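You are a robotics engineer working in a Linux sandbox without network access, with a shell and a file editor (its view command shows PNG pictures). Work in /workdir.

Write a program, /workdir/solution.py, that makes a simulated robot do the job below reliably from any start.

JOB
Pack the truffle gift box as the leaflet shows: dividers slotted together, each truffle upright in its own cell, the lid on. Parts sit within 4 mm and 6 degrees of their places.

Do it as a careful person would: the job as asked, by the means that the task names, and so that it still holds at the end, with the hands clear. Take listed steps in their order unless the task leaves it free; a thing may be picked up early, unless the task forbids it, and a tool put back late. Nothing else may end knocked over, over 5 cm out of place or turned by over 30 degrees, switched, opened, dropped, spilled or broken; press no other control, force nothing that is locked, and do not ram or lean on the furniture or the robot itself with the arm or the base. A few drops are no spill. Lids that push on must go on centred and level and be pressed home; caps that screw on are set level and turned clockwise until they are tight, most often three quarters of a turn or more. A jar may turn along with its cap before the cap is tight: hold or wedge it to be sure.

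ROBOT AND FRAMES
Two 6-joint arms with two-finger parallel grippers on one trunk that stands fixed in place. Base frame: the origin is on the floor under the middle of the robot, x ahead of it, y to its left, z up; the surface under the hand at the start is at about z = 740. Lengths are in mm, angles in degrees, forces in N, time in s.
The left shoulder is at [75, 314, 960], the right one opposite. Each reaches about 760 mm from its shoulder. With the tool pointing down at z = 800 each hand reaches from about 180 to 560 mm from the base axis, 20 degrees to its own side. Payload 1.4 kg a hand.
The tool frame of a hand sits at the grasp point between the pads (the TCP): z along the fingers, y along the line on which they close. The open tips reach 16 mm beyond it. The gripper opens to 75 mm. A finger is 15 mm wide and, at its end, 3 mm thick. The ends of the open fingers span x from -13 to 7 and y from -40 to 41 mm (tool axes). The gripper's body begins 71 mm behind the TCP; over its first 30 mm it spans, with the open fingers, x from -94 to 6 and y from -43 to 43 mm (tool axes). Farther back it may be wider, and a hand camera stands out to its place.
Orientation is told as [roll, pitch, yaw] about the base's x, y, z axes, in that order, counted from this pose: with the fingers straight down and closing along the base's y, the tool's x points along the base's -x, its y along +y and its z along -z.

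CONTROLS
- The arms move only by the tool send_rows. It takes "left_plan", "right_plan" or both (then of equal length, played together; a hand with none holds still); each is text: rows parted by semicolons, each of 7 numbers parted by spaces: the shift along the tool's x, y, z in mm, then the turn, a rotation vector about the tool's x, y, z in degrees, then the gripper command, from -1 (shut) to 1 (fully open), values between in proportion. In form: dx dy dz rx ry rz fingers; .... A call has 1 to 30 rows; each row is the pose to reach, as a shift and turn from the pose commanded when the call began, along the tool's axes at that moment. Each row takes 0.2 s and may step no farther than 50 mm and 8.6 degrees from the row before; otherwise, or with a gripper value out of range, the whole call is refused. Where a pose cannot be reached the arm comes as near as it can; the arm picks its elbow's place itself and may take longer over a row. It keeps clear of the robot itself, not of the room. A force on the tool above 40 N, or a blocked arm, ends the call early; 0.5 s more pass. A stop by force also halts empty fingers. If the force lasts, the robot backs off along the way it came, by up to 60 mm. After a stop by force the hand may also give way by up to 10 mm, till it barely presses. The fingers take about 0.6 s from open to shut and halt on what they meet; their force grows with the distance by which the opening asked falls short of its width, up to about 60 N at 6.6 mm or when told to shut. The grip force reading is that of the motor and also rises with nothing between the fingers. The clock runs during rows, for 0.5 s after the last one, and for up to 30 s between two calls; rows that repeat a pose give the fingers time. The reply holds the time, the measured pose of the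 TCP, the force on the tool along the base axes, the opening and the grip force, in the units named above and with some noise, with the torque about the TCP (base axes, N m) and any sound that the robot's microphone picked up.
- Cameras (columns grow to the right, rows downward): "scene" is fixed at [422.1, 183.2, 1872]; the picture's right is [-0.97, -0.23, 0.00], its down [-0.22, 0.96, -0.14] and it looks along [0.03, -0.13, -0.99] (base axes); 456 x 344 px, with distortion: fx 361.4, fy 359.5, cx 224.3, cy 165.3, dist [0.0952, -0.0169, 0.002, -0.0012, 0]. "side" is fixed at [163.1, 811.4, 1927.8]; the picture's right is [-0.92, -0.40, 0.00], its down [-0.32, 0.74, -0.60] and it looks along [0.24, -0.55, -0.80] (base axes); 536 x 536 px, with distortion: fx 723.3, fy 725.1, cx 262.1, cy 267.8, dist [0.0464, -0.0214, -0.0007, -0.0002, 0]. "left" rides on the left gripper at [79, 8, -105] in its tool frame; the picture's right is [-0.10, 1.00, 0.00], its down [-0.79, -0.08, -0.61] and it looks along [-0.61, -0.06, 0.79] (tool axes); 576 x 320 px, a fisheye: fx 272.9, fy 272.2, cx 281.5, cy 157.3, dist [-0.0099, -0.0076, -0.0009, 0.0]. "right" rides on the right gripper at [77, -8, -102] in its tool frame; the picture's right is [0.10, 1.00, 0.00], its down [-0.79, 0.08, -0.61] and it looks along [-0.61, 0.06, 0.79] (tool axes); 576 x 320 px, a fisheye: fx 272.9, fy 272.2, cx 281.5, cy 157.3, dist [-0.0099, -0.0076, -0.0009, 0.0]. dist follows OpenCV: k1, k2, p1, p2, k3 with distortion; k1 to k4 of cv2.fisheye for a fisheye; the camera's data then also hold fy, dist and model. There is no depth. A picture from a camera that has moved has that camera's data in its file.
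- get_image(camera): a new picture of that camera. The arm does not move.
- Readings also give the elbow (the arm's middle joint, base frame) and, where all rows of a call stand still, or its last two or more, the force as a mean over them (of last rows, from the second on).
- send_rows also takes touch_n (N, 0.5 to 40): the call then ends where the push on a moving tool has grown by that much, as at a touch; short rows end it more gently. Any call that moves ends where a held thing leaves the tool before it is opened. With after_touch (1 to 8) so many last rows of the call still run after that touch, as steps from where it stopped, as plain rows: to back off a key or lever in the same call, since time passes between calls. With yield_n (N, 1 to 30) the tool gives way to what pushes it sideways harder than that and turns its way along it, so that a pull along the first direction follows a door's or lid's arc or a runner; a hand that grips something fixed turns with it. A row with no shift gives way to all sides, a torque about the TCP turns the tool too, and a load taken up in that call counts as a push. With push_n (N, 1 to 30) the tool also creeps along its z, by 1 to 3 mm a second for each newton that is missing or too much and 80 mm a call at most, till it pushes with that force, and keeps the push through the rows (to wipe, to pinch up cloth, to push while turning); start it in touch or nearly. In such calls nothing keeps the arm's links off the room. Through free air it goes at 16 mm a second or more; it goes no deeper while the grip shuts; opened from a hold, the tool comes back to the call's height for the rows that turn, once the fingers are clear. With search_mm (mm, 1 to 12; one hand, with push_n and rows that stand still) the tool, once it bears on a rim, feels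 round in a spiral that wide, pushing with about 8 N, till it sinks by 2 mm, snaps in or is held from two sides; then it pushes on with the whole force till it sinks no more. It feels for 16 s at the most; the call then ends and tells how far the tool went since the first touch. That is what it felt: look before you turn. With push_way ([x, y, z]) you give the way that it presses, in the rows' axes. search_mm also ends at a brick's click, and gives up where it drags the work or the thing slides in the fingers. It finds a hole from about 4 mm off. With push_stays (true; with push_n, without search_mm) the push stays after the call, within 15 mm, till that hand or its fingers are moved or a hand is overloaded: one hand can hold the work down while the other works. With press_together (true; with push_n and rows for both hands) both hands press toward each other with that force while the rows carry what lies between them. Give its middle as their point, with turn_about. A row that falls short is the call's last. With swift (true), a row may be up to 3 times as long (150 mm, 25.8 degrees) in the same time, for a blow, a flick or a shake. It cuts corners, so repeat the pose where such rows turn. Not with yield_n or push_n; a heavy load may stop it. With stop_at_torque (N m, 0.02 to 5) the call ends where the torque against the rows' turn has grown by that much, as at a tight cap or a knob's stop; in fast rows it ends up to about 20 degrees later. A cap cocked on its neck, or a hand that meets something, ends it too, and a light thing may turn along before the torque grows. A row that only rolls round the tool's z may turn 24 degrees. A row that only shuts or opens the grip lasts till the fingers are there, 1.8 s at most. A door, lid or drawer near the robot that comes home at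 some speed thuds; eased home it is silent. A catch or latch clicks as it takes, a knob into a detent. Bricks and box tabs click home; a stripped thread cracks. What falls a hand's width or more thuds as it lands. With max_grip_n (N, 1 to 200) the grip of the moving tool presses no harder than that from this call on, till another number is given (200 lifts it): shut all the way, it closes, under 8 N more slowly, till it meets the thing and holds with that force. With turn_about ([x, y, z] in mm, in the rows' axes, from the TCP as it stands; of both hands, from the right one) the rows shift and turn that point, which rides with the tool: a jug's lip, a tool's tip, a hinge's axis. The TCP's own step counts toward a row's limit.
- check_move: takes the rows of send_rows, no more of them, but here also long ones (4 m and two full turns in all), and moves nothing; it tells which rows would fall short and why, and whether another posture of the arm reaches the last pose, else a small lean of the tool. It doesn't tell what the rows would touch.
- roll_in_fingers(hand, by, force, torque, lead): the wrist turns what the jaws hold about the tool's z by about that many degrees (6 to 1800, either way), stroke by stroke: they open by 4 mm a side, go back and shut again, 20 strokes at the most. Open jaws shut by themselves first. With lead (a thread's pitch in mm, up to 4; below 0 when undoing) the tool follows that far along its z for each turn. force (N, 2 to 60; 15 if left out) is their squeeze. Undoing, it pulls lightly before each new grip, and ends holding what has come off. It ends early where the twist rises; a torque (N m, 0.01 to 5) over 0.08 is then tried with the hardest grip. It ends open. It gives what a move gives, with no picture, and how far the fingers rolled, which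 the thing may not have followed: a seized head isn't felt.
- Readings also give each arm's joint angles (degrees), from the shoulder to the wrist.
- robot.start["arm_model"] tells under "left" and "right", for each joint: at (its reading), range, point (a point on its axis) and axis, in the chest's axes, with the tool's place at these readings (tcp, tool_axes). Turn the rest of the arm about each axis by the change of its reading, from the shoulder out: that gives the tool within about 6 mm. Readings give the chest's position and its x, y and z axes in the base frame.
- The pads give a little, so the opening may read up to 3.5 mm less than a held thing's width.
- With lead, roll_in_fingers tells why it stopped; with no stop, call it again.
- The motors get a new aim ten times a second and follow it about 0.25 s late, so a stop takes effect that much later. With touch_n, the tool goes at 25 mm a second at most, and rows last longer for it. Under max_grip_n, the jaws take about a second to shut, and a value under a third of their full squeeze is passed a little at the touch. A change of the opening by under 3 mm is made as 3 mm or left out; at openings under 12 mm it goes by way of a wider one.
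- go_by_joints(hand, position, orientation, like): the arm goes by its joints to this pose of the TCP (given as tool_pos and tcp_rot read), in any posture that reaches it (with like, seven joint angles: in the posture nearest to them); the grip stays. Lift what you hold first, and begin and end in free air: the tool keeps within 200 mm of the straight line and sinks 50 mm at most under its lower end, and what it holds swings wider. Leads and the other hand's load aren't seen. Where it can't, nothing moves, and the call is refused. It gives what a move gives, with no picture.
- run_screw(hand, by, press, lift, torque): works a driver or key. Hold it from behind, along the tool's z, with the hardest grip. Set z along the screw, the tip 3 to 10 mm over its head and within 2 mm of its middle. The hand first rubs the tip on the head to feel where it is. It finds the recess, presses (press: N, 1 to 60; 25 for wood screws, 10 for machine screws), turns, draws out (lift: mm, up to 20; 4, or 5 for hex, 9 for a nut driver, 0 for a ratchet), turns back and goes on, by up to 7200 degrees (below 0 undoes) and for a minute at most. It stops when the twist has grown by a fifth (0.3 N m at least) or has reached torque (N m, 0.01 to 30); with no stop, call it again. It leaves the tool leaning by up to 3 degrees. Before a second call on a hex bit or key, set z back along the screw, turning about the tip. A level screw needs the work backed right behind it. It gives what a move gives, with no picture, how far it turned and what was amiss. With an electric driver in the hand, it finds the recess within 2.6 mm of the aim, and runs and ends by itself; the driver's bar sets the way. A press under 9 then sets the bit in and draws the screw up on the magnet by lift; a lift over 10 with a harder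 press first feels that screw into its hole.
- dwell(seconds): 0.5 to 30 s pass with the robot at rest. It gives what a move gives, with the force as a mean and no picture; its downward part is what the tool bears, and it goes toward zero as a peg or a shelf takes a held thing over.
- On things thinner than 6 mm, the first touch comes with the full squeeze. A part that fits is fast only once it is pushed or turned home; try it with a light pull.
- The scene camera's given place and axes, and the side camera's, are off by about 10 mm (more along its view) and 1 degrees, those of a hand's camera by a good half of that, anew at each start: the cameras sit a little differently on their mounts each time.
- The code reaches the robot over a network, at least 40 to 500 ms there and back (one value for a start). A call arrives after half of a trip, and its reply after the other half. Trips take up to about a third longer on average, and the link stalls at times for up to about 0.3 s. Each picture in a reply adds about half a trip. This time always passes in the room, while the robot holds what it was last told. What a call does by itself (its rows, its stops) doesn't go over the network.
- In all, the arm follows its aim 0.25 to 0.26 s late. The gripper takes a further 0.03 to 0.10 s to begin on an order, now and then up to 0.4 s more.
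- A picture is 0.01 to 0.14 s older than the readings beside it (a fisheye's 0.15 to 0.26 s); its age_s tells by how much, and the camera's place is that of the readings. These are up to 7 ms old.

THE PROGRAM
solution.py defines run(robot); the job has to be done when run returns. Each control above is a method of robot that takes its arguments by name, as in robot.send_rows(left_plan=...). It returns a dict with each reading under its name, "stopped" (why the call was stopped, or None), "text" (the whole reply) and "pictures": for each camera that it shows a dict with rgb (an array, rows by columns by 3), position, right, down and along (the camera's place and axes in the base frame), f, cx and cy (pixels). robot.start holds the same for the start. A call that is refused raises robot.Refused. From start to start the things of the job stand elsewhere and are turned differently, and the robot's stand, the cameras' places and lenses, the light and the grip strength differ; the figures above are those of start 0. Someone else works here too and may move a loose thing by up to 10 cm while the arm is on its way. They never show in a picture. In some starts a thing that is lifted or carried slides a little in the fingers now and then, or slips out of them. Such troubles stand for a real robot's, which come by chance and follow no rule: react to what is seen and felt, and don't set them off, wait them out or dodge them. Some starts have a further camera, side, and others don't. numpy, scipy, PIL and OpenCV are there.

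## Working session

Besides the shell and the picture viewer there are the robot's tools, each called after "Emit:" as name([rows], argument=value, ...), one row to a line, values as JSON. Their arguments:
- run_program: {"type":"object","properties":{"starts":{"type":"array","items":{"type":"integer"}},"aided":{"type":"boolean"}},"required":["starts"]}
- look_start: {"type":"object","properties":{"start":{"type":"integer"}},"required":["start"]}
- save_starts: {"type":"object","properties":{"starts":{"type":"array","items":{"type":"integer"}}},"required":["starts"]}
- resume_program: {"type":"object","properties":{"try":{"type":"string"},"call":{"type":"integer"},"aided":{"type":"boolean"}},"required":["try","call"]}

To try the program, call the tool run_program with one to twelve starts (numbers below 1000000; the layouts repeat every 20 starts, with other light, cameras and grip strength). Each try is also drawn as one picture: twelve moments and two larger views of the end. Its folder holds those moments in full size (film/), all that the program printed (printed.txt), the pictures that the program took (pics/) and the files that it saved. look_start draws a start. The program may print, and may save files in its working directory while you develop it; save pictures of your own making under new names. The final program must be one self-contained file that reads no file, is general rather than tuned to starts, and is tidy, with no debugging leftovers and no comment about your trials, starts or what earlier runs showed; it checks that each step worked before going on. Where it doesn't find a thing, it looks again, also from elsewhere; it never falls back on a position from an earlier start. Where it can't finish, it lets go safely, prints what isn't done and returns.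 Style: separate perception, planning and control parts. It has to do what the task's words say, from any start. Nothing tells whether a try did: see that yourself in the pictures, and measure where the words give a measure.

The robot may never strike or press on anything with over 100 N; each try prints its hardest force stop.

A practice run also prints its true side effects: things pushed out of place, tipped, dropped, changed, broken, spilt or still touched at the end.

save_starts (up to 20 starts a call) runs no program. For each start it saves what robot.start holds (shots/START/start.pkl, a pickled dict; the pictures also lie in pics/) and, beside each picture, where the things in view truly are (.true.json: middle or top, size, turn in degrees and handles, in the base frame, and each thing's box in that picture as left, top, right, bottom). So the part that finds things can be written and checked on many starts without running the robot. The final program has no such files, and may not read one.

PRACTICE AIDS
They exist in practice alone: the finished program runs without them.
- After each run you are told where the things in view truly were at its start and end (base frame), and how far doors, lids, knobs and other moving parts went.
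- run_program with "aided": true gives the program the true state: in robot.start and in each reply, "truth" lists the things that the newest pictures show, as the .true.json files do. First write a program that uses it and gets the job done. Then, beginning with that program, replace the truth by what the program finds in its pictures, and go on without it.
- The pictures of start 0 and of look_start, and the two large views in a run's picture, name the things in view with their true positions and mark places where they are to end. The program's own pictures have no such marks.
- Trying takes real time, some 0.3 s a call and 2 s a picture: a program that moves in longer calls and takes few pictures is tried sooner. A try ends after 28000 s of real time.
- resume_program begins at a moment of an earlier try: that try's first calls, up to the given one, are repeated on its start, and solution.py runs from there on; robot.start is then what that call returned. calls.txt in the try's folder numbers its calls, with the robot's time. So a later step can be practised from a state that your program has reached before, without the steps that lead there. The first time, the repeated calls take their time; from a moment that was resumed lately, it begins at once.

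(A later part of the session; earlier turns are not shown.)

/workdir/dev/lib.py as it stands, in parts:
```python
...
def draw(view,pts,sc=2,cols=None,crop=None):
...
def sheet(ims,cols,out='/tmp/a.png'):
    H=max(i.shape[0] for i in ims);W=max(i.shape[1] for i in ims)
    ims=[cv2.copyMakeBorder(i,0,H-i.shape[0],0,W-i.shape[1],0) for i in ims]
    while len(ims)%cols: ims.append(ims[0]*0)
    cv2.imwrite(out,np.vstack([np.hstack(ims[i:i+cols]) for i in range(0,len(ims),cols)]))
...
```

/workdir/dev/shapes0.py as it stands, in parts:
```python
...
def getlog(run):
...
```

```bash
cd /workdir; cat dev/lib.py dev/shapes0.py dev/base.py dev/e2.py dev/g1.py dev/g2.py
```

```text
import glob,pickle,json,sys
_src=''.join(open(f).read() for f in sorted(glob.glob('/workdir/src/*.py')))
open('/tmp/_all.py','w').write(_src)
exec(compile(_src,'/tmp/_all.py','exec'))
np.set_printoptions(precision=2,suppress=True,linewidth=170)
def load(s): return pickle.load(open(f'/workdir/shots/{s}/start.pkl','rb'))
def from_rpy(a): return Rotation.from_euler('xyz',a,degrees=True).as_matrix()@FINGERS_DOWN
def read_pose(d,h): return pose(d[h+'_tool_pos'],from_rpy(d[h+'_tcp_rot']))
def draw(view,pts,sc=2,cols=None,crop=None):
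    im=cv2.resize(view.rgb[...,::-1],None,fx=sc,fy=sc,interpolation=cv2.INTER_CUBIC)
    if not isinstance(pts,list): pts=[pts]
    for k,P in enumerate(pts):
        c=(cols or [(0,255,0),(255,0,255),(255,255,0),(0,0,255),(255,0,0)])[k%5]
        for u in view.pixels(P):
            x,y=np.rint((u+.5)*sc-.5).astype(int)
            if 0<=x<im.shape[1] and 0<=y<im.shape[0]: im[y:y+1+(sc>2),x:x+1+(sc>2)]=c
    if view.fisheye: im=im[::-1,::-1].copy()
    if crop: im=im[int(crop[1]*sc):int(crop[3]*sc),int(crop[0]*sc):int(crop[2]*sc)]
    return im
def sheet(ims,cols,out='/tmp/a.png'):
    H=max(i.shape[0] for i in ims);W=max(i.shape[1] for i in ims)
    ims=[cv2.copyMakeBorder(i,0,H-i.shape[0],0,W-i.shape[1],0) for i in ims]
    while len(ims)%cols: ims.append(ims[0]*0)
    cv2.imwrite(out,np.vstack([np.hstack(ims[i:i+cols]) for i in range(0,len(ims),cols)]))
class ShapeFit(Fit):
    """place(x)-> list of Edges in camera frames; for identification only"""
    def __init__(s,views,place,spread):
        Fit.__init__(s,[(v,None,None) for v in views],spread);s.place=place;s.views=views
    def _outlines(s,x,stride=1): return [v.outline(e.points,e.tangents) for v,e in zip(s.views,s.place(x))]
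    def _jacobian(s,at,normals):
        return np.stack([((np.vstack([v.pixels(e.points) for v,e in zip(s.views,s.place(s.x+0.01*d))])-at)*normals).sum(1)/0.01 for d in np.eye(len(s.x))],1)
NOM={'left':pose([79,7.8,-105],rot([-28.37,-31.35,91.73])),'right':pose([79,-7.8,-104.2],rot([-30.53,-27.72,81.08]))}
from lib import *
def finger_edges(w):
    lines=[]
    for s in (1,-1):
        f=lambda *ps:[(x,s*(y+w/2),z) for x,y,z in ps]
        lines+=[f((6,2.75,15.9),(6,0.2,15.9)) and f((6,2.3,16),(6,0.7,16)),f((6,3.2,14.5),(6.3,7.2,-9.7)),f((6.4,8,-12.6),(6.7,17.7,-37))]
        if w>30: lines+=[f((-10,0.15,12.5),(-43,1.75,-26.8))]
    return Edges.along(lines,1.6)
def hide_hand(v,mount,w):
    C=inverse(mount)
    for s in (1,-1):
        f=lambda *ps:apply(C,[(x,s*(y+w/2),z) for x,y,z in ps])
        mid=[(6.4,0,-11),(6.4,7.5,-11),(-30,1,-11),(-30,7.5,-11)]
        v.hide(f((6,0,16),(6,3,16),(-7,0,16),(-7,3,16),*mid),3)
        v.hide(f(*mid,(7,0,-70),(7,27,-58),(7,27,-72),(-80,3,-70),(-80,25,-72),(-54,2,-40)),3)
    v.hide(apply(C,[(x,y,z) for x in (8,-40,-94) for y in (-46,-15,15,46) for z in (-66,-100)]),3)
def calibrate(h,vs):
    f=Fit([(v,finger_edges(w),lambda x:twist(x)@inverse(NOM[h])) for v,w in vs],[4,4,8,.6,.6,.6]).search()
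    return inverse(twist(f.x)@inverse(NOM[h])),f
def sphere_edges(c,eye,r=15,low=-1,n=40):
    d=np.asarray(c)-eye;D=np.linalg.norm(d);a=unit(np.cross(d,[0.01,0.02,1]));b=np.cross(a,d/D)
    t=np.linspace(0,2*np.pi,n,endpoint=False)[:,None]
    P=c-d*(r/D)**2+r*np.sqrt(1-(r/D)**2)*(np.cos(t)*a+np.sin(t)*b)
    return Edges(P,-np.sin(t)*a+np.cos(t)*b)[P[:,2]>c[2]+low]
def hidden(P,eye,boxes=(),balls=()):
    out=np.zeros(len(P),bool);d=P-eye;d=np.where(abs(d)<1e-9,1e-9,d)
    for lo,hi in boxes:
        a=(np.array(lo)+.15-eye)/d;b=(np.array(hi)-.15-eye)/d
        t0=np.minimum(a,b).max(1);t1=np.maximum(a,b).min(1)
        out|=(t0<t1)&(t0<1)&(t1>0)
    for c,r in balls:
        t=np.clip(((c-eye)*d).sum(1)/(d*d).sum(1),0,1)
        out|=np.linalg.norm(eye+t[:,None]*d-c,axis=1)<r
    return out
def cub(lo,hi):
    (a,b,c),(d,e,f)=lo,hi
    return [[(a,b,z),(d,b,z),(d,e,z),(a,e,z),(a,b,z)] for z in (c,f)]+[[(x,y,c),(x,y,f)] for x in (a,d) for y in (b,e)]
def getlog(run):
    L=pickle.load(open(glob.glob(f'/workdir/runs/{run}*/log.pkl')[0],'rb'));M={}
    for h in ('left','right'):
        vs=[(View(e['pic']),e['read'][h+'_gripper_width']) for e in L if e['tag']=='fing' and e['hand']==h and e['read'][h+'_gripper_width']>5]
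        M[h],f=calibrate(h,vs[:5]);print(h,f.x,f.support,f.deviation)
    for e in L:
        h=e['cam'];v=e['view']=View(e['pic']);hide_hand(v,M[h],e['read'][h+'_gripper_width']);e['T']=read_pose(e['read'],h);e['M']=M[h]
    return L,M
import time, pickle, json
import numpy as np, cv2
from scipy.spatial.transform import Rotation as Ro
np.set_printoptions(precision=2,suppress=True,linewidth=160)
DOWN=np.diag([-1.,1.,-1.])
def rot(v): return Ro.from_rotvec(np.radians(v)).as_matrix()
def rvec(R): return np.degrees(Ro.from_matrix(R).as_rotvec())
def from_rpy(a): return Ro.from_euler('xyz',a,degrees=True).as_matrix()@DOWN
def to_rpy(R): return Ro.from_matrix(R@DOWN).as_euler('xyz',degrees=True)
def pose(p,R):
    T=np.eye(4);T[:3,:3]=R;T[:3,3]=p;return T
def tool(p,yaw=0,pitch=0,roll=0):
    # pitch>0: fingers lean away from the camera side
    return pose(p,rot([0,0,yaw])@rot([0,-pitch,0])@rot([roll,0,0])@DOWN)
def ik(hand,T):
    s=1 if hand=='left' else -1
    R=T[:3,:3];W=T[:3,3]-166.3*R[:,2]-44*R[:,0]-np.array([60,300*s,960])
    az=np.arctan2(W[1],W[0]);Rl=rot([0,0,-np.degrees(az)])@R
    z=Rl[:,2];pit=np.arctan2(-z[0],-z[2]);r5=np.arcsin(np.clip(z[1],-1,1))
    R6=(rot([0,np.degrees(pit),0])@rot([np.degrees(r5),0,0])).T@Rl@DOWN
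    r6=np.arctan2(R6[1,0],R6[0,0])
    r=np.hypot(W[0],W[1])-20+74*np.sin(pit);h=W[2]+74*np.cos(pit)
    d=np.hypot(r,h);L1,L2=264.,252.24
    c=(d*d-L1*L1-L2*L2)/(2*L1*L2);e=np.arccos(np.clip(c,-1,1))
    q2=np.arctan2(r,h)-np.arctan2(L2*np.sin(e),L1+L2*np.cos(e))
    q3=np.degrees(e)+13.76;q2=np.degrees(q2)
    q=np.array([-s*np.degrees(az),q2,q3,np.degrees(pit)+180-q2-q3,90+s*np.degrees(r5),s*np.degrees(r6)])
    return q,L1+L2-d
class Arm:
    def __init__(s,robot,hand):
        s.robot=robot;s.hand=hand;s.last=robot.start;s.cmd=s.meas();s.grip=1.
    def meas(s):
        return pose(s.last[s.hand+'_tool_pos'],from_rpy(s.last[s.hand+'_tcp_rot']))
    def joints(s,T):
        s.last=s.robot.go_by_joints(hand=s.hand,position=[float(x) for x in T[:3,3]],orientation=[float(x) for x in to_rpy(T[:3,:3])]);s.cmd=T.copy();return s.last
    def go(s,*Ts,step=30,astep=7,hold=0,grip=None,**kw):
        if grip is not None: s.grip=grip
        path=[];cur=s.cmd
        for T in Ts:
            dp=T[:3,3]-cur[:3,3];dr=rvec(cur[:3,:3].T@T[:3,:3])
            n=max(1,int(np.ceil(max(np.linalg.norm(dp)/step,np.linalg.norm(dr)/astep))))
            path+=[pose(cur[:3,3]+dp*i/n,cur[:3,:3]@rot(dr*i/n)) for i in range(1,n+1)]
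            cur=T
        path+=[cur]*hold
        while path:
            part,path=path[:24],path[24:]
            rows=[]
            for T in part:
                D=np.linalg.inv(s.cmd)@T
                rows.append(' '.join('%.3f'%v for v in [*D[:3,3],*rvec(D[:3,:3]),s.grip]))
            s.last=s.robot.send_rows(**{s.hand+'_plan':'; '.join(rows)},**kw)
            s.cmd=part[-1].copy()
            if s.last['stopped']:
                print('STOPPED',s.last['stopped']);s.cmd=s.meas();break
        return s.last
    def rep(s,tag=''):
        m=s.meas();h=s.hand;l=s.last
        print(tag,h,'t',l['t'],'cmd',s.cmd[:3,3],'err',m[:3,3]-s.cmd[:3,3],'rot',rvec(m[:3,:3]@s.cmd[:3,:3].T),'F',l[h+'_ft_force'],'w',l[h+'_gripper_width'],l[h+'_grip_force'],'q',l[h+'_joint angles'])
LOG=[]
def snap(robot,A,tag,cam=None):
    r=robot.get_image(camera=cam or A.hand)
    LOG.append(dict(tag=tag,hand=A.hand,cam=cam or A.hand,pic=r['pictures'][cam or A.hand],truth=r.get('truth'),read={k:v for k,v in A.last.items() if k not in('pictures','truth','text')},cmd=A.cmd.copy()))
    return r
def box(r):
    for t in r['truth']:
        if t['name']=='gift box': return t
def run(robot):
    L=Arm(robot,'left');R=Arm(robot,'right')
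    L.joints(tool([400,350,900],0,10))
    for g in (1,0.5,0.1,-0.3,-0.7,-1,1):
        L.go(tool([330,250,830],0,0),grip=g,hold=4);snap(robot,L,'fing')
    for p,y,pi,ro in [([500,350,830],0,0,0),([480,350,880],0,0,0),([520,300,810],-30,5,0),([520,400,810],30,5,0),([540,350,805],-90,0,0),([530,300,830],-90,0,-10),([530,400,830],90,0,10),([560,350,830],0,20,0),([620,350,810],0,25,0),([660,350,800],0,35,0),([658,350,815],-90,0,-25),([698,350,815],-90,0,-32),([698,350,800],-90,10,-32),([698,330,800],-90,25,-32),([560,350,830],0,20,0),([500,350,830],0,0,0),([510,350,830],0,0,0),([500,350,830],0,0,0),([500,360,830],0,0,0),([500,350,830],0,0,0),([500,350,840],0,0,0),([500,350,830],0,0,0),([470,321,800],0,45,0)]:
        T=tool(p,y,pi,ro);q,m=ik('left',T)
        if m<1: print('skip',p,y,pi,ro,m);continue
        L.go(T,hold=1);L.rep();snap(robot,L,'lmat')
    L.go(tool([450,200,880],-30,10))
    L.go(tool([500,80,850],-45,20));r=snap(robot,L,'lbox')
    L.go(tool([400,300,900],0,10))
    R.joints(tool([400,-275,900],0,10))
    for g in (1,0.5,0.1,-0.3,-0.7,-1,1):
        R.go(tool([330,-150,830],0,0),grip=g,hold=4);snap(robot,R,'fing')
    for p,y,pi,ro in [([480,-275,830],0,0,0),([470,-275,880],0,0,0),([483,-275,800],90,0,0),([483,-275,800],90,20,0),([483,-260,800],45,20,0),([483,-300,800],-45,20,0),([483,-275,800],-90,0,0),([490,-275,795],0,40,0),([560,-275,830],0,15,0),([630,-275,830],0,25,0),([640,-275,810],0,45,0),([620,-275,830],45,20,20),([620,-275,830],90,0,22)]:
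        T=tool(p,y,pi,ro);q,m=ik('right',T)
        if m<1: print('skip',p,y,pi,ro,m);continue
        R.go(T,hold=1);R.rep();snap(robot,R,'rmat')
    R.go(tool([500,-150,870],30,20))
    b=box(snap(robot,R,'rbox'));print(b);c=np.array(b['centre']);yaw=b['yaw']+90
    R.go(tool([c[0],c[1],830],yaw,25));b=box(snap(robot,R,'rbox'));print(b);c=np.array(b['centre']);yaw=b['yaw']+90
    R.go(tool([c[0],c[1],830],yaw,25));R.go(tool([c[0]-20,c[1],775],yaw,20));snap(robot,R,'rbox');R.rep()
    R.go(tool([400,-30,775],0,15),tool([335,0,775],40,10),step=10,astep=3);R.rep();print(box(snap(robot,R,'rbox')))
    R.go(tool([350,12,778],40,10),tool([360,15,850],40,10));b=box(snap(robot,R,'rbox'));print(b);c=np.array(b['centre']);yaw=b['yaw']+90
    for d,z,y,pi in [(0,830,0,0),(0,805,0,0),(30,805,0,10),(0,830,45,0),(0,830,90,0),(0,805,90,0),(40,805,90,0),(60,805,90,20),(70,805,90,35),(0,870,90,-10),(0,830,-45,0),(40,805,-60,10)]:
        a=np.radians(yaw+y);T=tool([c[0]+d*np.cos(a),c[1]+d*np.sin(a),z],yaw+y,pi);q,m=ik('right',T)
        if m<1 or abs(q[5])>116: print('skip',d,z,y,pi,m,q);continue
        R.go(T,hold=1);R.rep();snap(robot,R,'rbox')
    R.go(tool([400,-200,900],45,10))
    for d,z,y,pi in [(0,830,0,0),(0,830,-45,0),(0,830,-90,0),(0,805,-90,0),(40,805,-90,0),(60,805,-90,20),(0,830,-135,0)]:
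        a=np.radians(yaw+y);T=tool([c[0]+d*np.cos(a),c[1]+d*np.sin(a),z],yaw+y,pi);q,m=ik('left',T)
        if m<1 or abs(q[5])>116: print('skip',d,z,y,pi,m,q);continue
        L.go(T,hold=1);L.rep();snap(robot,L,'lbox')
    # fingers seen by the other hand
    L.go(tool([350,100,900],0,0),grip=0.)
    R.go(tool([350,-10,900],90,50));snap(robot,R,'other')
    L.go(tool([350,100,900],-90,0));snap(robot,R,'other')
    L.go(tool([350,100,900],0,0),grip=-1,hold=3);snap(robot,R,'other')
    L.go(tool([400,300,900],0,10))
    R.go(tool([500,-50,900],20,40),tool([680,-30,900],10,45));snap(robot,R,'leaf')
    R.go(tool([700,-100,930],0,50));snap(robot,R,'leaf')
    R.go(tool([500,-200,900],0,20))
    pickle.dump(LOG,open('log.pkl','wb'))
from shapes0 import *
L,M=getlog('003')
TR=[np.array([x,y,763.]) for x in (468,528,588) for y in (263,321,379,437)]
DV=[((x-1,267,748),(x+1,433,770)) for x in (658,698)]
ims=[];res=[]
for i,e in enumerate(L):
    if e['tag']!='lmat':continue
    v=e['view'];T=e['T'];x0=np.zeros(6)
    for it in range(2):
        C=T@twist(x0)@e['M'];eye=C[:3,3]
        E_=sum([sphere_edges(c,eye) for c in TR],Edges())+Edges.along([l for d in DV for l in cub(*d)],3)
        E_=E_[~hidden(E_.points,eye,DV,[(c,14.7) for c in TR])]
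        f=Fit([(v,E_,lambda x:inverse(e['M'])@twist(x)@inverse(T))],[6,6,6,3,3,3])
        if it==0: f.search()
        else: f.x=xs;f.refine()
        xs=f.x;x0=untwist(inverse(twist(f.x)))
    Tt=T@twist(x0);e['Tt']=Tt
    print(i,round(f.support,2),'world err',Tt[:3,3]-T[:3,3],rot_vector(Tt[:3,:3]@T[:3,:3].T),'tool',x0[3:],f.deviation,e['read']['left_joint angles'])
    res.append((i,Tt))
    im=draw(v,apply(inverse(Tt@e['M']),E_.points),1.6);im[cv2.resize(v.free,im.shape[1::-1])[::-1,::-1]==0]//=2;ims.append(im)
pickle.dump(res,open('/tmp/lmat.pkl','wb'))
sheet([ims[k] for k in (0,1,4,7,8,-1)],2)
from shapes0 import *
L,M=getlog('003')
res=dict(pickle.load(open('/tmp/lmat.pkl','rb')))
def ortho(v,C,o,u,w,nu,nw):
    a,b=np.meshgrid(np.arange(nu),np.arange(nw));P=np.asarray(o)+a[...,None]*np.asarray(u)+b[...,None]*np.asarray(w)
    uv=v.pixels(apply(inverse(C),P.reshape(-1,3))).reshape(nw,nu,2).astype(np.float32)
    return cv2.remap(v.rgb[...,::-1].copy(),uv[...,0],uv[...,1],cv2.INTER_CUBIC)
def grid(im,o,sc,step,flip=(1,1)):
    im=im.copy()
    for k in range(2):
        n=im.shape[1-k]
        for val in np.arange(np.ceil(min(o[k],o[k]+flip[k]*n*sc)/step)*step,max(o[k],o[k]+flip[k]*n*sc),step):
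            p=int(round((val-o[k])/sc*flip[k]))
            if k==0: im[::6,min(p,n-1)]=(0,255,0);cv2.putText(im,'%g'%val,(p+2,12),0,.4,(0,255,255))
            else: im[min(p,n-1),::6]=(0,255,0);cv2.putText(im,'%g'%val,(2,p-2),0,.4,(0,255,255))
    return im
if __name__=='__main__':
  ims=[]
  for i in (8,11):
    e=L[i];ims.append(grid(ortho(e['view'],res[i]@e['M'],[400,500,748],[.4,0,0],[0,-.4,0],900,750),(400,500),.4,20,(1,-1)))
  sheet(ims,2,'/tmp/a.png')
  e=L[15];a=grid(ortho(e['view'],res[15]@e['M'],[657,440,780],[0,-.1,0],[0,0,-.1],1800,400),(440,780),.1,5,(-1,-1))
  e=L[24];b=grid(ortho(e['view'],res[24]@e['M'],[468,410,785],[0,-.1,0],[0,0,-.1],1800,500),(410,785),.1,5,(-1,-1))
  sheet([a,b],1,'/tmp/b.png')
```

```bash
cd /workdir; ls runs/003_start0 runs/003_start0/pics | head -100; cat shots/0/pics/000_scene.true.json | head -c 2500; cat dev/mont.py dev/crop.py
```

```text
runs/003_start0:
calls.txt
film
film.png
log.pkl
pics
printed.txt
solution.py

runs/003_start0/pics:
000_left.json
000_left.png
000_right.json
000_right.png
000_scene.json
000_scene.png
000_side.json
000_side.png
003_left.json
003_left.png
006_left.json
006_left.png
008_left.json
008_left.png
010_left.json
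010_left.png
013_left.json
013_left.png
015_left.json
015_left.png
017_left.json
017_left.png
020_left.json
020_left.png
022_left.json
022_left.png
024_left.json
024_left.png
027_left.json
027_left.png
029_left.json
029_left.png
032_left.json
032_left.png
034_left.json
034_left.png
037_left.json
037_left.png
039_left.json
039_left.png
041_left.json
041_left.png
044_left.json
044_left.png
046_left.json
046_left.png
048_left.json
048_left.png
050_left.json
050_left.png
053_left.json
053_left.png
055_left.json
055_left.png
057_left.json
057_left.png
060_left.json
060_left.png
063_left.json
063_left.png
068_right.json
068_right.png
071_right.json
071_right.png
073_right.json
073_right.png
075_right.json
075_right.png
078_right.json
078_right.png
080_right.json
080_right.png
082_right.json
082_right.png
085_right.json
085_right.png
087_right.json
087_right.png
090_right.json
090_right.png
092_right.json
092_right.png
094_right.json
094_right.png
097_right.json
097_right.png
099_right.json
099_right.png
102_right.json
102_right.png
{"time_s": 0.0, "things": [{"name": "gift box", "centre": [569.0, -40.0, 759.0], "size": [177.0, 135.0, 39.0], "yaw": -92.0, "tilt": 0, "foot_top_z": [740.0, 779.0], "box": [166, 105, 224, 171]}, {"name": "long divider", "centre": [658.0, 350.0, 759.0], "size": [166.0, 2.0, 22.0], "yaw": -90.0, "tilt": 0, "foot_top_z": [748.0, 770.0], "box": [123, 228, 142, 286]}, {"name": "long divider", "centre": [698.0, 350.0, 759.0], "size": [166.0, 2.0, 22.0], "yaw": -90.0, "tilt": 0, "foot_top_z": [748.0, 770.0], "box": [110, 225, 129, 283]}, {"name": "short divider", "centre": [448.0, -275.0, 759.0], "size": [122.0, 2.0, 22.0], "yaw": -90.0, "tilt": 0, "foot_top_z": [748.0, 770.0], "box": [246, 59, 256, 97]}, {"name": "short divider", "centre": [483.0, -275.0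, 759.0], "size": [122.0, 2.0, 22.0], "yaw": -90.0, "tilt": 0, "foot_top_z": [748.0, 770.0], "box": [235, 56, 245, 94]}, {"name": "short divider", "centre": [518.0, -275.0, 759.0], "size": [122.0, 2.0, 22.0], "yaw": -90.0, "tilt": 0, "foot_top_z": [748.0, 770.0], "box": [224, 54, 234, 92]}, {"name": "carob truffle", "centre": [468.0, 437.0, 763.0], "size": [30.0, 30.0, 30.0], "yaw": -90.0, "tilt": 0, "foot_top_z": [748.0, 778.0], "box": [183, 297, 193, 308]}, {"name": "carob truffle", "centre": [468.0, 379.0, 763.0], "size": [30.0, 30.0, 30.0], "yaw": -90.0, "tilt": 0, "foot_top_z": [748.0, 778.0], "box": [188, 277, 198, 288]}, {"name": "carob truffle", "centre": [468.0, 321.0, 763.0], "size": [30.0, 30.0, 30.0], "yaw": -90.0, "tilt": 0, "foot_top_z": [748.0, 778.0], "box": [193, 257, 203, 267]}, {"name": "carob truffle", "centre": [468.0, 263.0, 763.0], "size": [30.0, 30.0, 30.0], "yaw": -90.0, "tilt": 0, "foot_top_z": [748.0, 778.0], "box": [198, 237, 208, 247]}, {"name": "coconut truffle", "centre": [528.0, 437.0, 763.0], "size": [30.0, 30.0, 30.0], "yaw": -90.0, "tilt": 0, "foot_top_z": [748.0, 778.0], "box": [162, 292, 173, 303]}, {"name": "coconut truffle", "centre": [528.0, 379.0, 763.0], "size": [30.0, 30.0, 30.0], "yaw": -90.0, "tilt": 0, "foot_top_z": [748.0, 778.0], "box": [168, 272, 178, 282]}, {"name": "coconut truffle", "centre": [528.0, 321.0, 763.0], "size": [30.0, 30.0, 30.0], "yaw": -90.0, "tilt": 0, "foot_top_z": [748.0, 778.0], "box": [173, 252, 184, 263]}, {"name": "coconut truffle", "centre": [528.0, 263.0, 763.0], "size": [30.0, 30.0, 30.0], "yaw": -90.0, "tilt": 0, "foot_top_z": [748.0, 778.0], "box": [178, 232, 189, 243]}, {"name": "raspberry truffle", "centre": [588.0, 437.0, 763.0], "simport sys,cv2,numpy as np,glob,os
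# mont.py out scale cols files...
out,sc,cols=sys.argv[1],float(sys.argv[2]),int(sys.argv[3])
ims=[]
for f in sys.argv[4:]:
    im=cv2.imread(f)
    if im.shape[:2]==(320,576): im=im[::-1,::-1]
    im=cv2.resize(im,None,fx=sc,fy=sc,interpolation=cv2.INTER_CUBIC if sc>1 else cv2.INTER_AREA)
    cv2.putText(im,os.path.basename(f)[:-4],(4,14),0,0.5,(0,255,255),1);ims.append(im)
H=max(i.shape[0] for i in ims);W=max(i.shape[1] for i in ims)
ims=[cv2.copyMakeBorder(i,0,H-i.shape[0],0,W-i.shape[1],0) for i in ims]
while len(ims)%cols: ims.append(ims[0]*0)
cv2.imwrite(out,np.vstack([np.hstack(ims[i:i+cols]) for i in range(0,len(ims),cols)]))
import sys,cv2,numpy as np
# crop.py out scale cols file:x0,y0,x1,y1 ... (hand pictures are turned by 180 first)
out,sc,cols=sys.argv[1],float(sys.argv[2]),int(sys.argv[3]);ims=[]
for a in sys.argv[4:]:
    f,b=a.split(':');x0,y0,x1,y1=map(int,b.split(','));im=cv2.imread(f)
    if im.shape[:2]==(320,576): im=im[::-1,::-1]
    im=cv2.resize(im[y0:y1,x0:x1],None,fx=sc,fy=sc,interpolation=cv2.INTER_CUBIC);ims.append(im)
H=max(i.shape[0] for i in ims);W=max(i.shape[1] for i in ims)
ims=[cv2.copyMakeBorder(i,0,H-i.shape[0],0,W-i.shape[1],0) for i in ims]
while len(ims)%cols: ims.append(ims[0]*0)
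cv2.imwrite(out,np.vstack([np.hstack(ims[i:i+cols]) for i in range(0,len(ims),cols)]))
```

View /workdir/start0/pics/000_side.png

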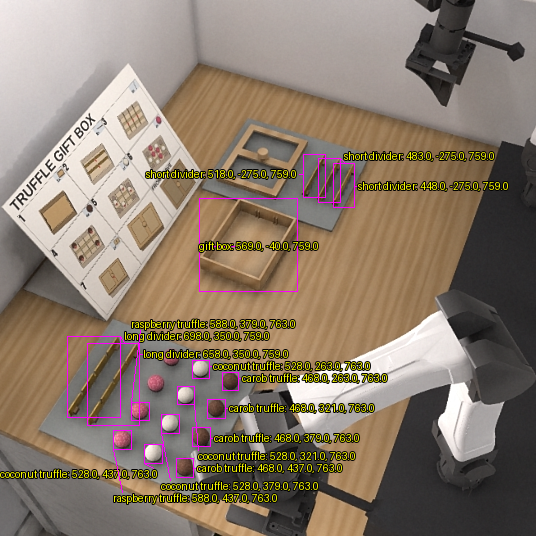

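```bash
cd /workdir/dev; cat > g3.py <<'E'
from shapes0 import *
L,M=getlog('003')
for i,e in enumerate(L):
    print(i,e['tag'],e['hand'],e['cam'],e['T'][:3,3],e['read'][e['cam']+'_tcp_rot'])
sheet([draw(e['view'],[],1.0) for e in L if e['tag']=='rmat'],3,'/tmp/a.png')
sheet([draw(e['view'],[],1.0) for e in L if e['tag'] in('rbox','lbox')][5:],3,'/tmp/b.png')
E
python g3.py
```

```text
left [ 0.18 -1.04  8.2  -0.57 -0.75 -0.3 ] 0.998046875 [0.27 0.32 0.23 0.16 0.11 0.09]
right [ 5.41  2.63 14.34  0.07 -0.26 -0.12] 1.0 [0.28 0.34 0.25 0.17 0.11 0.09]
0 fing left left [330.6 250.3 830.8] [-0.2, 0.0, -0.3]
1 fing left left [330.4 250.5 830.7] [-0.1, 0.0, -0.2]
2 fing left left [330.3 250.5 830.6] [-0.1, 0.0, -0.2]
3 fing left left [330.1 249.7 830.3] [-0.1, 0.1, -0.3]
4 fing left left [330.  250.  830.1] [-0.1, 0.1, -0.1]
5 fing left left [330.2 250.3 829.7] [-0.1, 0.2, -0.1]
6 fing left left [330.2 250.1 829.7] [-0.1, 0.2, -0.1]
7 lmat left left [501.6 351.8 828.6] [0.0, -0.5, 0.3]
8 lmat left left [481.  350.3 876.7] [0.0, 0.0, 0.3]
9 lmat left left [518.2 302.  811.2] [0.1, -5.0, -29.6]
10 lmat left left [521.1 400.6 811. ] [-0.3, -5.2, 29.6]
11 lmat left left [539.1 350.  802.7] [-0.3, -0.2, -89.5]
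12 lmat left left [550.8 298.6 824.2] [-5.1, -0.3, -90.4]
13 lmat left left [558.2 349.3 828.3] [-0.2, -19.6, -0.5]
14 lmat left left [620.5 348.5 813.5] [0.1, -25.4, -0.2]
15 lmat left left [659.2 351.6 802.6] [0.3, -35.0, -0.4]
16 lmat left left [560.1 350.  829.2] [-0.3, -20.0, 0.2]
17 lmat left left [500.4 350.3 831.6] [-0.3, -0.3, 0.2]
18 lmat left left [510.1 350.3 832.1] [-0.3, -0.5, 0.1]
19 lmat left left [498.4 349.2 829.4] [-0.4, 0.4, 0.1]
20 lmat left left [499.  357.2 830.5] [-0.4, 0.1, 0.4]
21 lmat left left [497.7 348.8 828.1] [-0.4, 0.3, 0.0]
22 lmat left left [499.3 348.8 836.8] [-0.4, 0.1, 0.0]
23 lmat left left [499.1 348.7 831.1] [-0.4, 0.0, 0.0]
24 lmat left left [468.3 321.5 798.8] [0.5, -44.5, -0.5]
25 lbox left left [496.2  82.5 852.1] [0.3, -19.7, -44.8]
26 fing right right [ 327.  -152.5  830.9] [0.0, -0.2, 0.2]
27 fing right right [ 326.7 -152.   830.9] [-0.1, -0.2, 0.4]
28 fing right right [ 326.5 -152.4  830.7] [-0.1, -0.2, 0.1]
29 fing right right [ 326.8 -152.7  830.1] [-0.1, -0.1, 0.1]
30 fing right right [ 327.3 -152.   830.1] [-0.1, -0.2, 0.2]
31 fing right right [ 327.4 -152.   830.1] [-0.1, -0.2, 0.2]
32 fing right right [ 327.5 -152.2  830.1] [-0.1, -0.2, 0.1]
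33 rmat right right [ 480.3 -276.1  830. ] [-0.4, -0.4, -0.2]
34 rmat right right [ 470.8 -274.9  875.5] [-0.2, 0.2, 0.0]
35 rmat right right [ 482.7 -274.3  798.8] [0.1, 0.1, 89.6]
36 rmat right right [ 482.9 -275.5  799.6] [0.0, -19.7, 89.8]
37 rmat right right [ 482.  -259.9  796.9] [0.3, -20.1, 45.2]
38 rmat right right [ 483.3 -299.8  800.9] [0.0, -20.0, -44.7]
39 rmat right right [ 484.3 -275.6  801.8] [0.2, -0.4, -89.7]
40 rmat right right [ 488.3 -275.   792.9] [-0.3, -39.6, -0.1]
41 rmat right right [ 560.6 -273.   830.1] [-0.2, -15.0, 0.1]
42 rmat right right [ 630.7 -275.9  831.2] [0.2, -24.9, -0.5]
43 rmat right right [ 636.8 -275.6  803.8] [0.3, -44.0, -0.4]
44 rbox right right [ 500.9 -151.1  867.6] [0.0, -19.8, 29.6]
45 rbox right right [566.7 -40.8 826.2] [-0.4, -24.2, -1.4]
46 rbox right right [548.5 -42.5 773.6] [-0.4, -19.9, -1.7]
47 rbox right right [342.9   2.6 775.9] [-0.9, -12.1, 39.5]
48 rbox right right [359.4  15.4 847.2] [-0.1, -10.1, 39.8]
49 rbox right right [381.7  -0.6 829.7] [-0.1, -0.1, 17.3]
50 rbox right right [380.5  -0.8 805.7] [-0.1, 0.0, 17.3]
51 rbox right right [408.9   9.1 803.4] [0.2, -9.3, 16.8]
52 rbox right right [382.   -1.  829.8] [-0.2, -0.1, 61.7]
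53 rbox right right [380.2  -1.7 828.2] [0.4, 0.3, 106.5]
54 rbox right right [380.8   0.5 806.1] [0.1, 0.1, 106.7]
55 rbox right right [369.6  39.4 804.5] [0.0, 0.0, 107.3]
56 rbox right right [363.8  56.5 804.8] [0.2, -19.6, 106.8]
57 rbox right right [360.9  66.  803.2] [0.3, -34.3, 106.7]
58 rbox right right [381.4  -0.1 870.9] [0.0, 9.8, 107.2]
59 rbox right right [381.5  -1.1 828.6] [-0.3, -0.1, -27.7]
60 rbox right right [409.5 -26.7 804. ] [-0.2, -9.7, -42.7]
61 lbox left left [381.5   1.3 833.2] [-0.2, -0.5, 16.6]
62 lbox left left [381.2   0.1 831.6] [-0.1, -0.3, -27.6]
63 lbox left left [380.2   1.9 829.4] [-0.1, 0.3, -65.2]
64 lbox left left [380.1   1.9 829.4] [-0.1, 0.3, -65.2]
65 lbox left left [380.1   1.9 829.4] [-0.1, 0.3, -65.2]
66 lbox left left [388.9 -17.3 829.3] [0.0, -19.5, -65.6]
67 lbox left left [366.1  35.1 853. ] [-0.1, -0.4, -110.5]
68 other right right [351.7 -11.1 901.2] [0.3, -49.5, 89.4]
69 other right right [351.7 -11.1 901.2] [0.3, -49.5, 89.4]
70 other right right [351.7 -11.1 901.2] [0.3, -49.5, 89.4]
71 leaf right right [647.5 -32.8 896.4] [-0.6, -43.3, 12.5]
72 leaf right right [ 673.3 -101.   937.1] [0.2, -50.4, 1.9]
```

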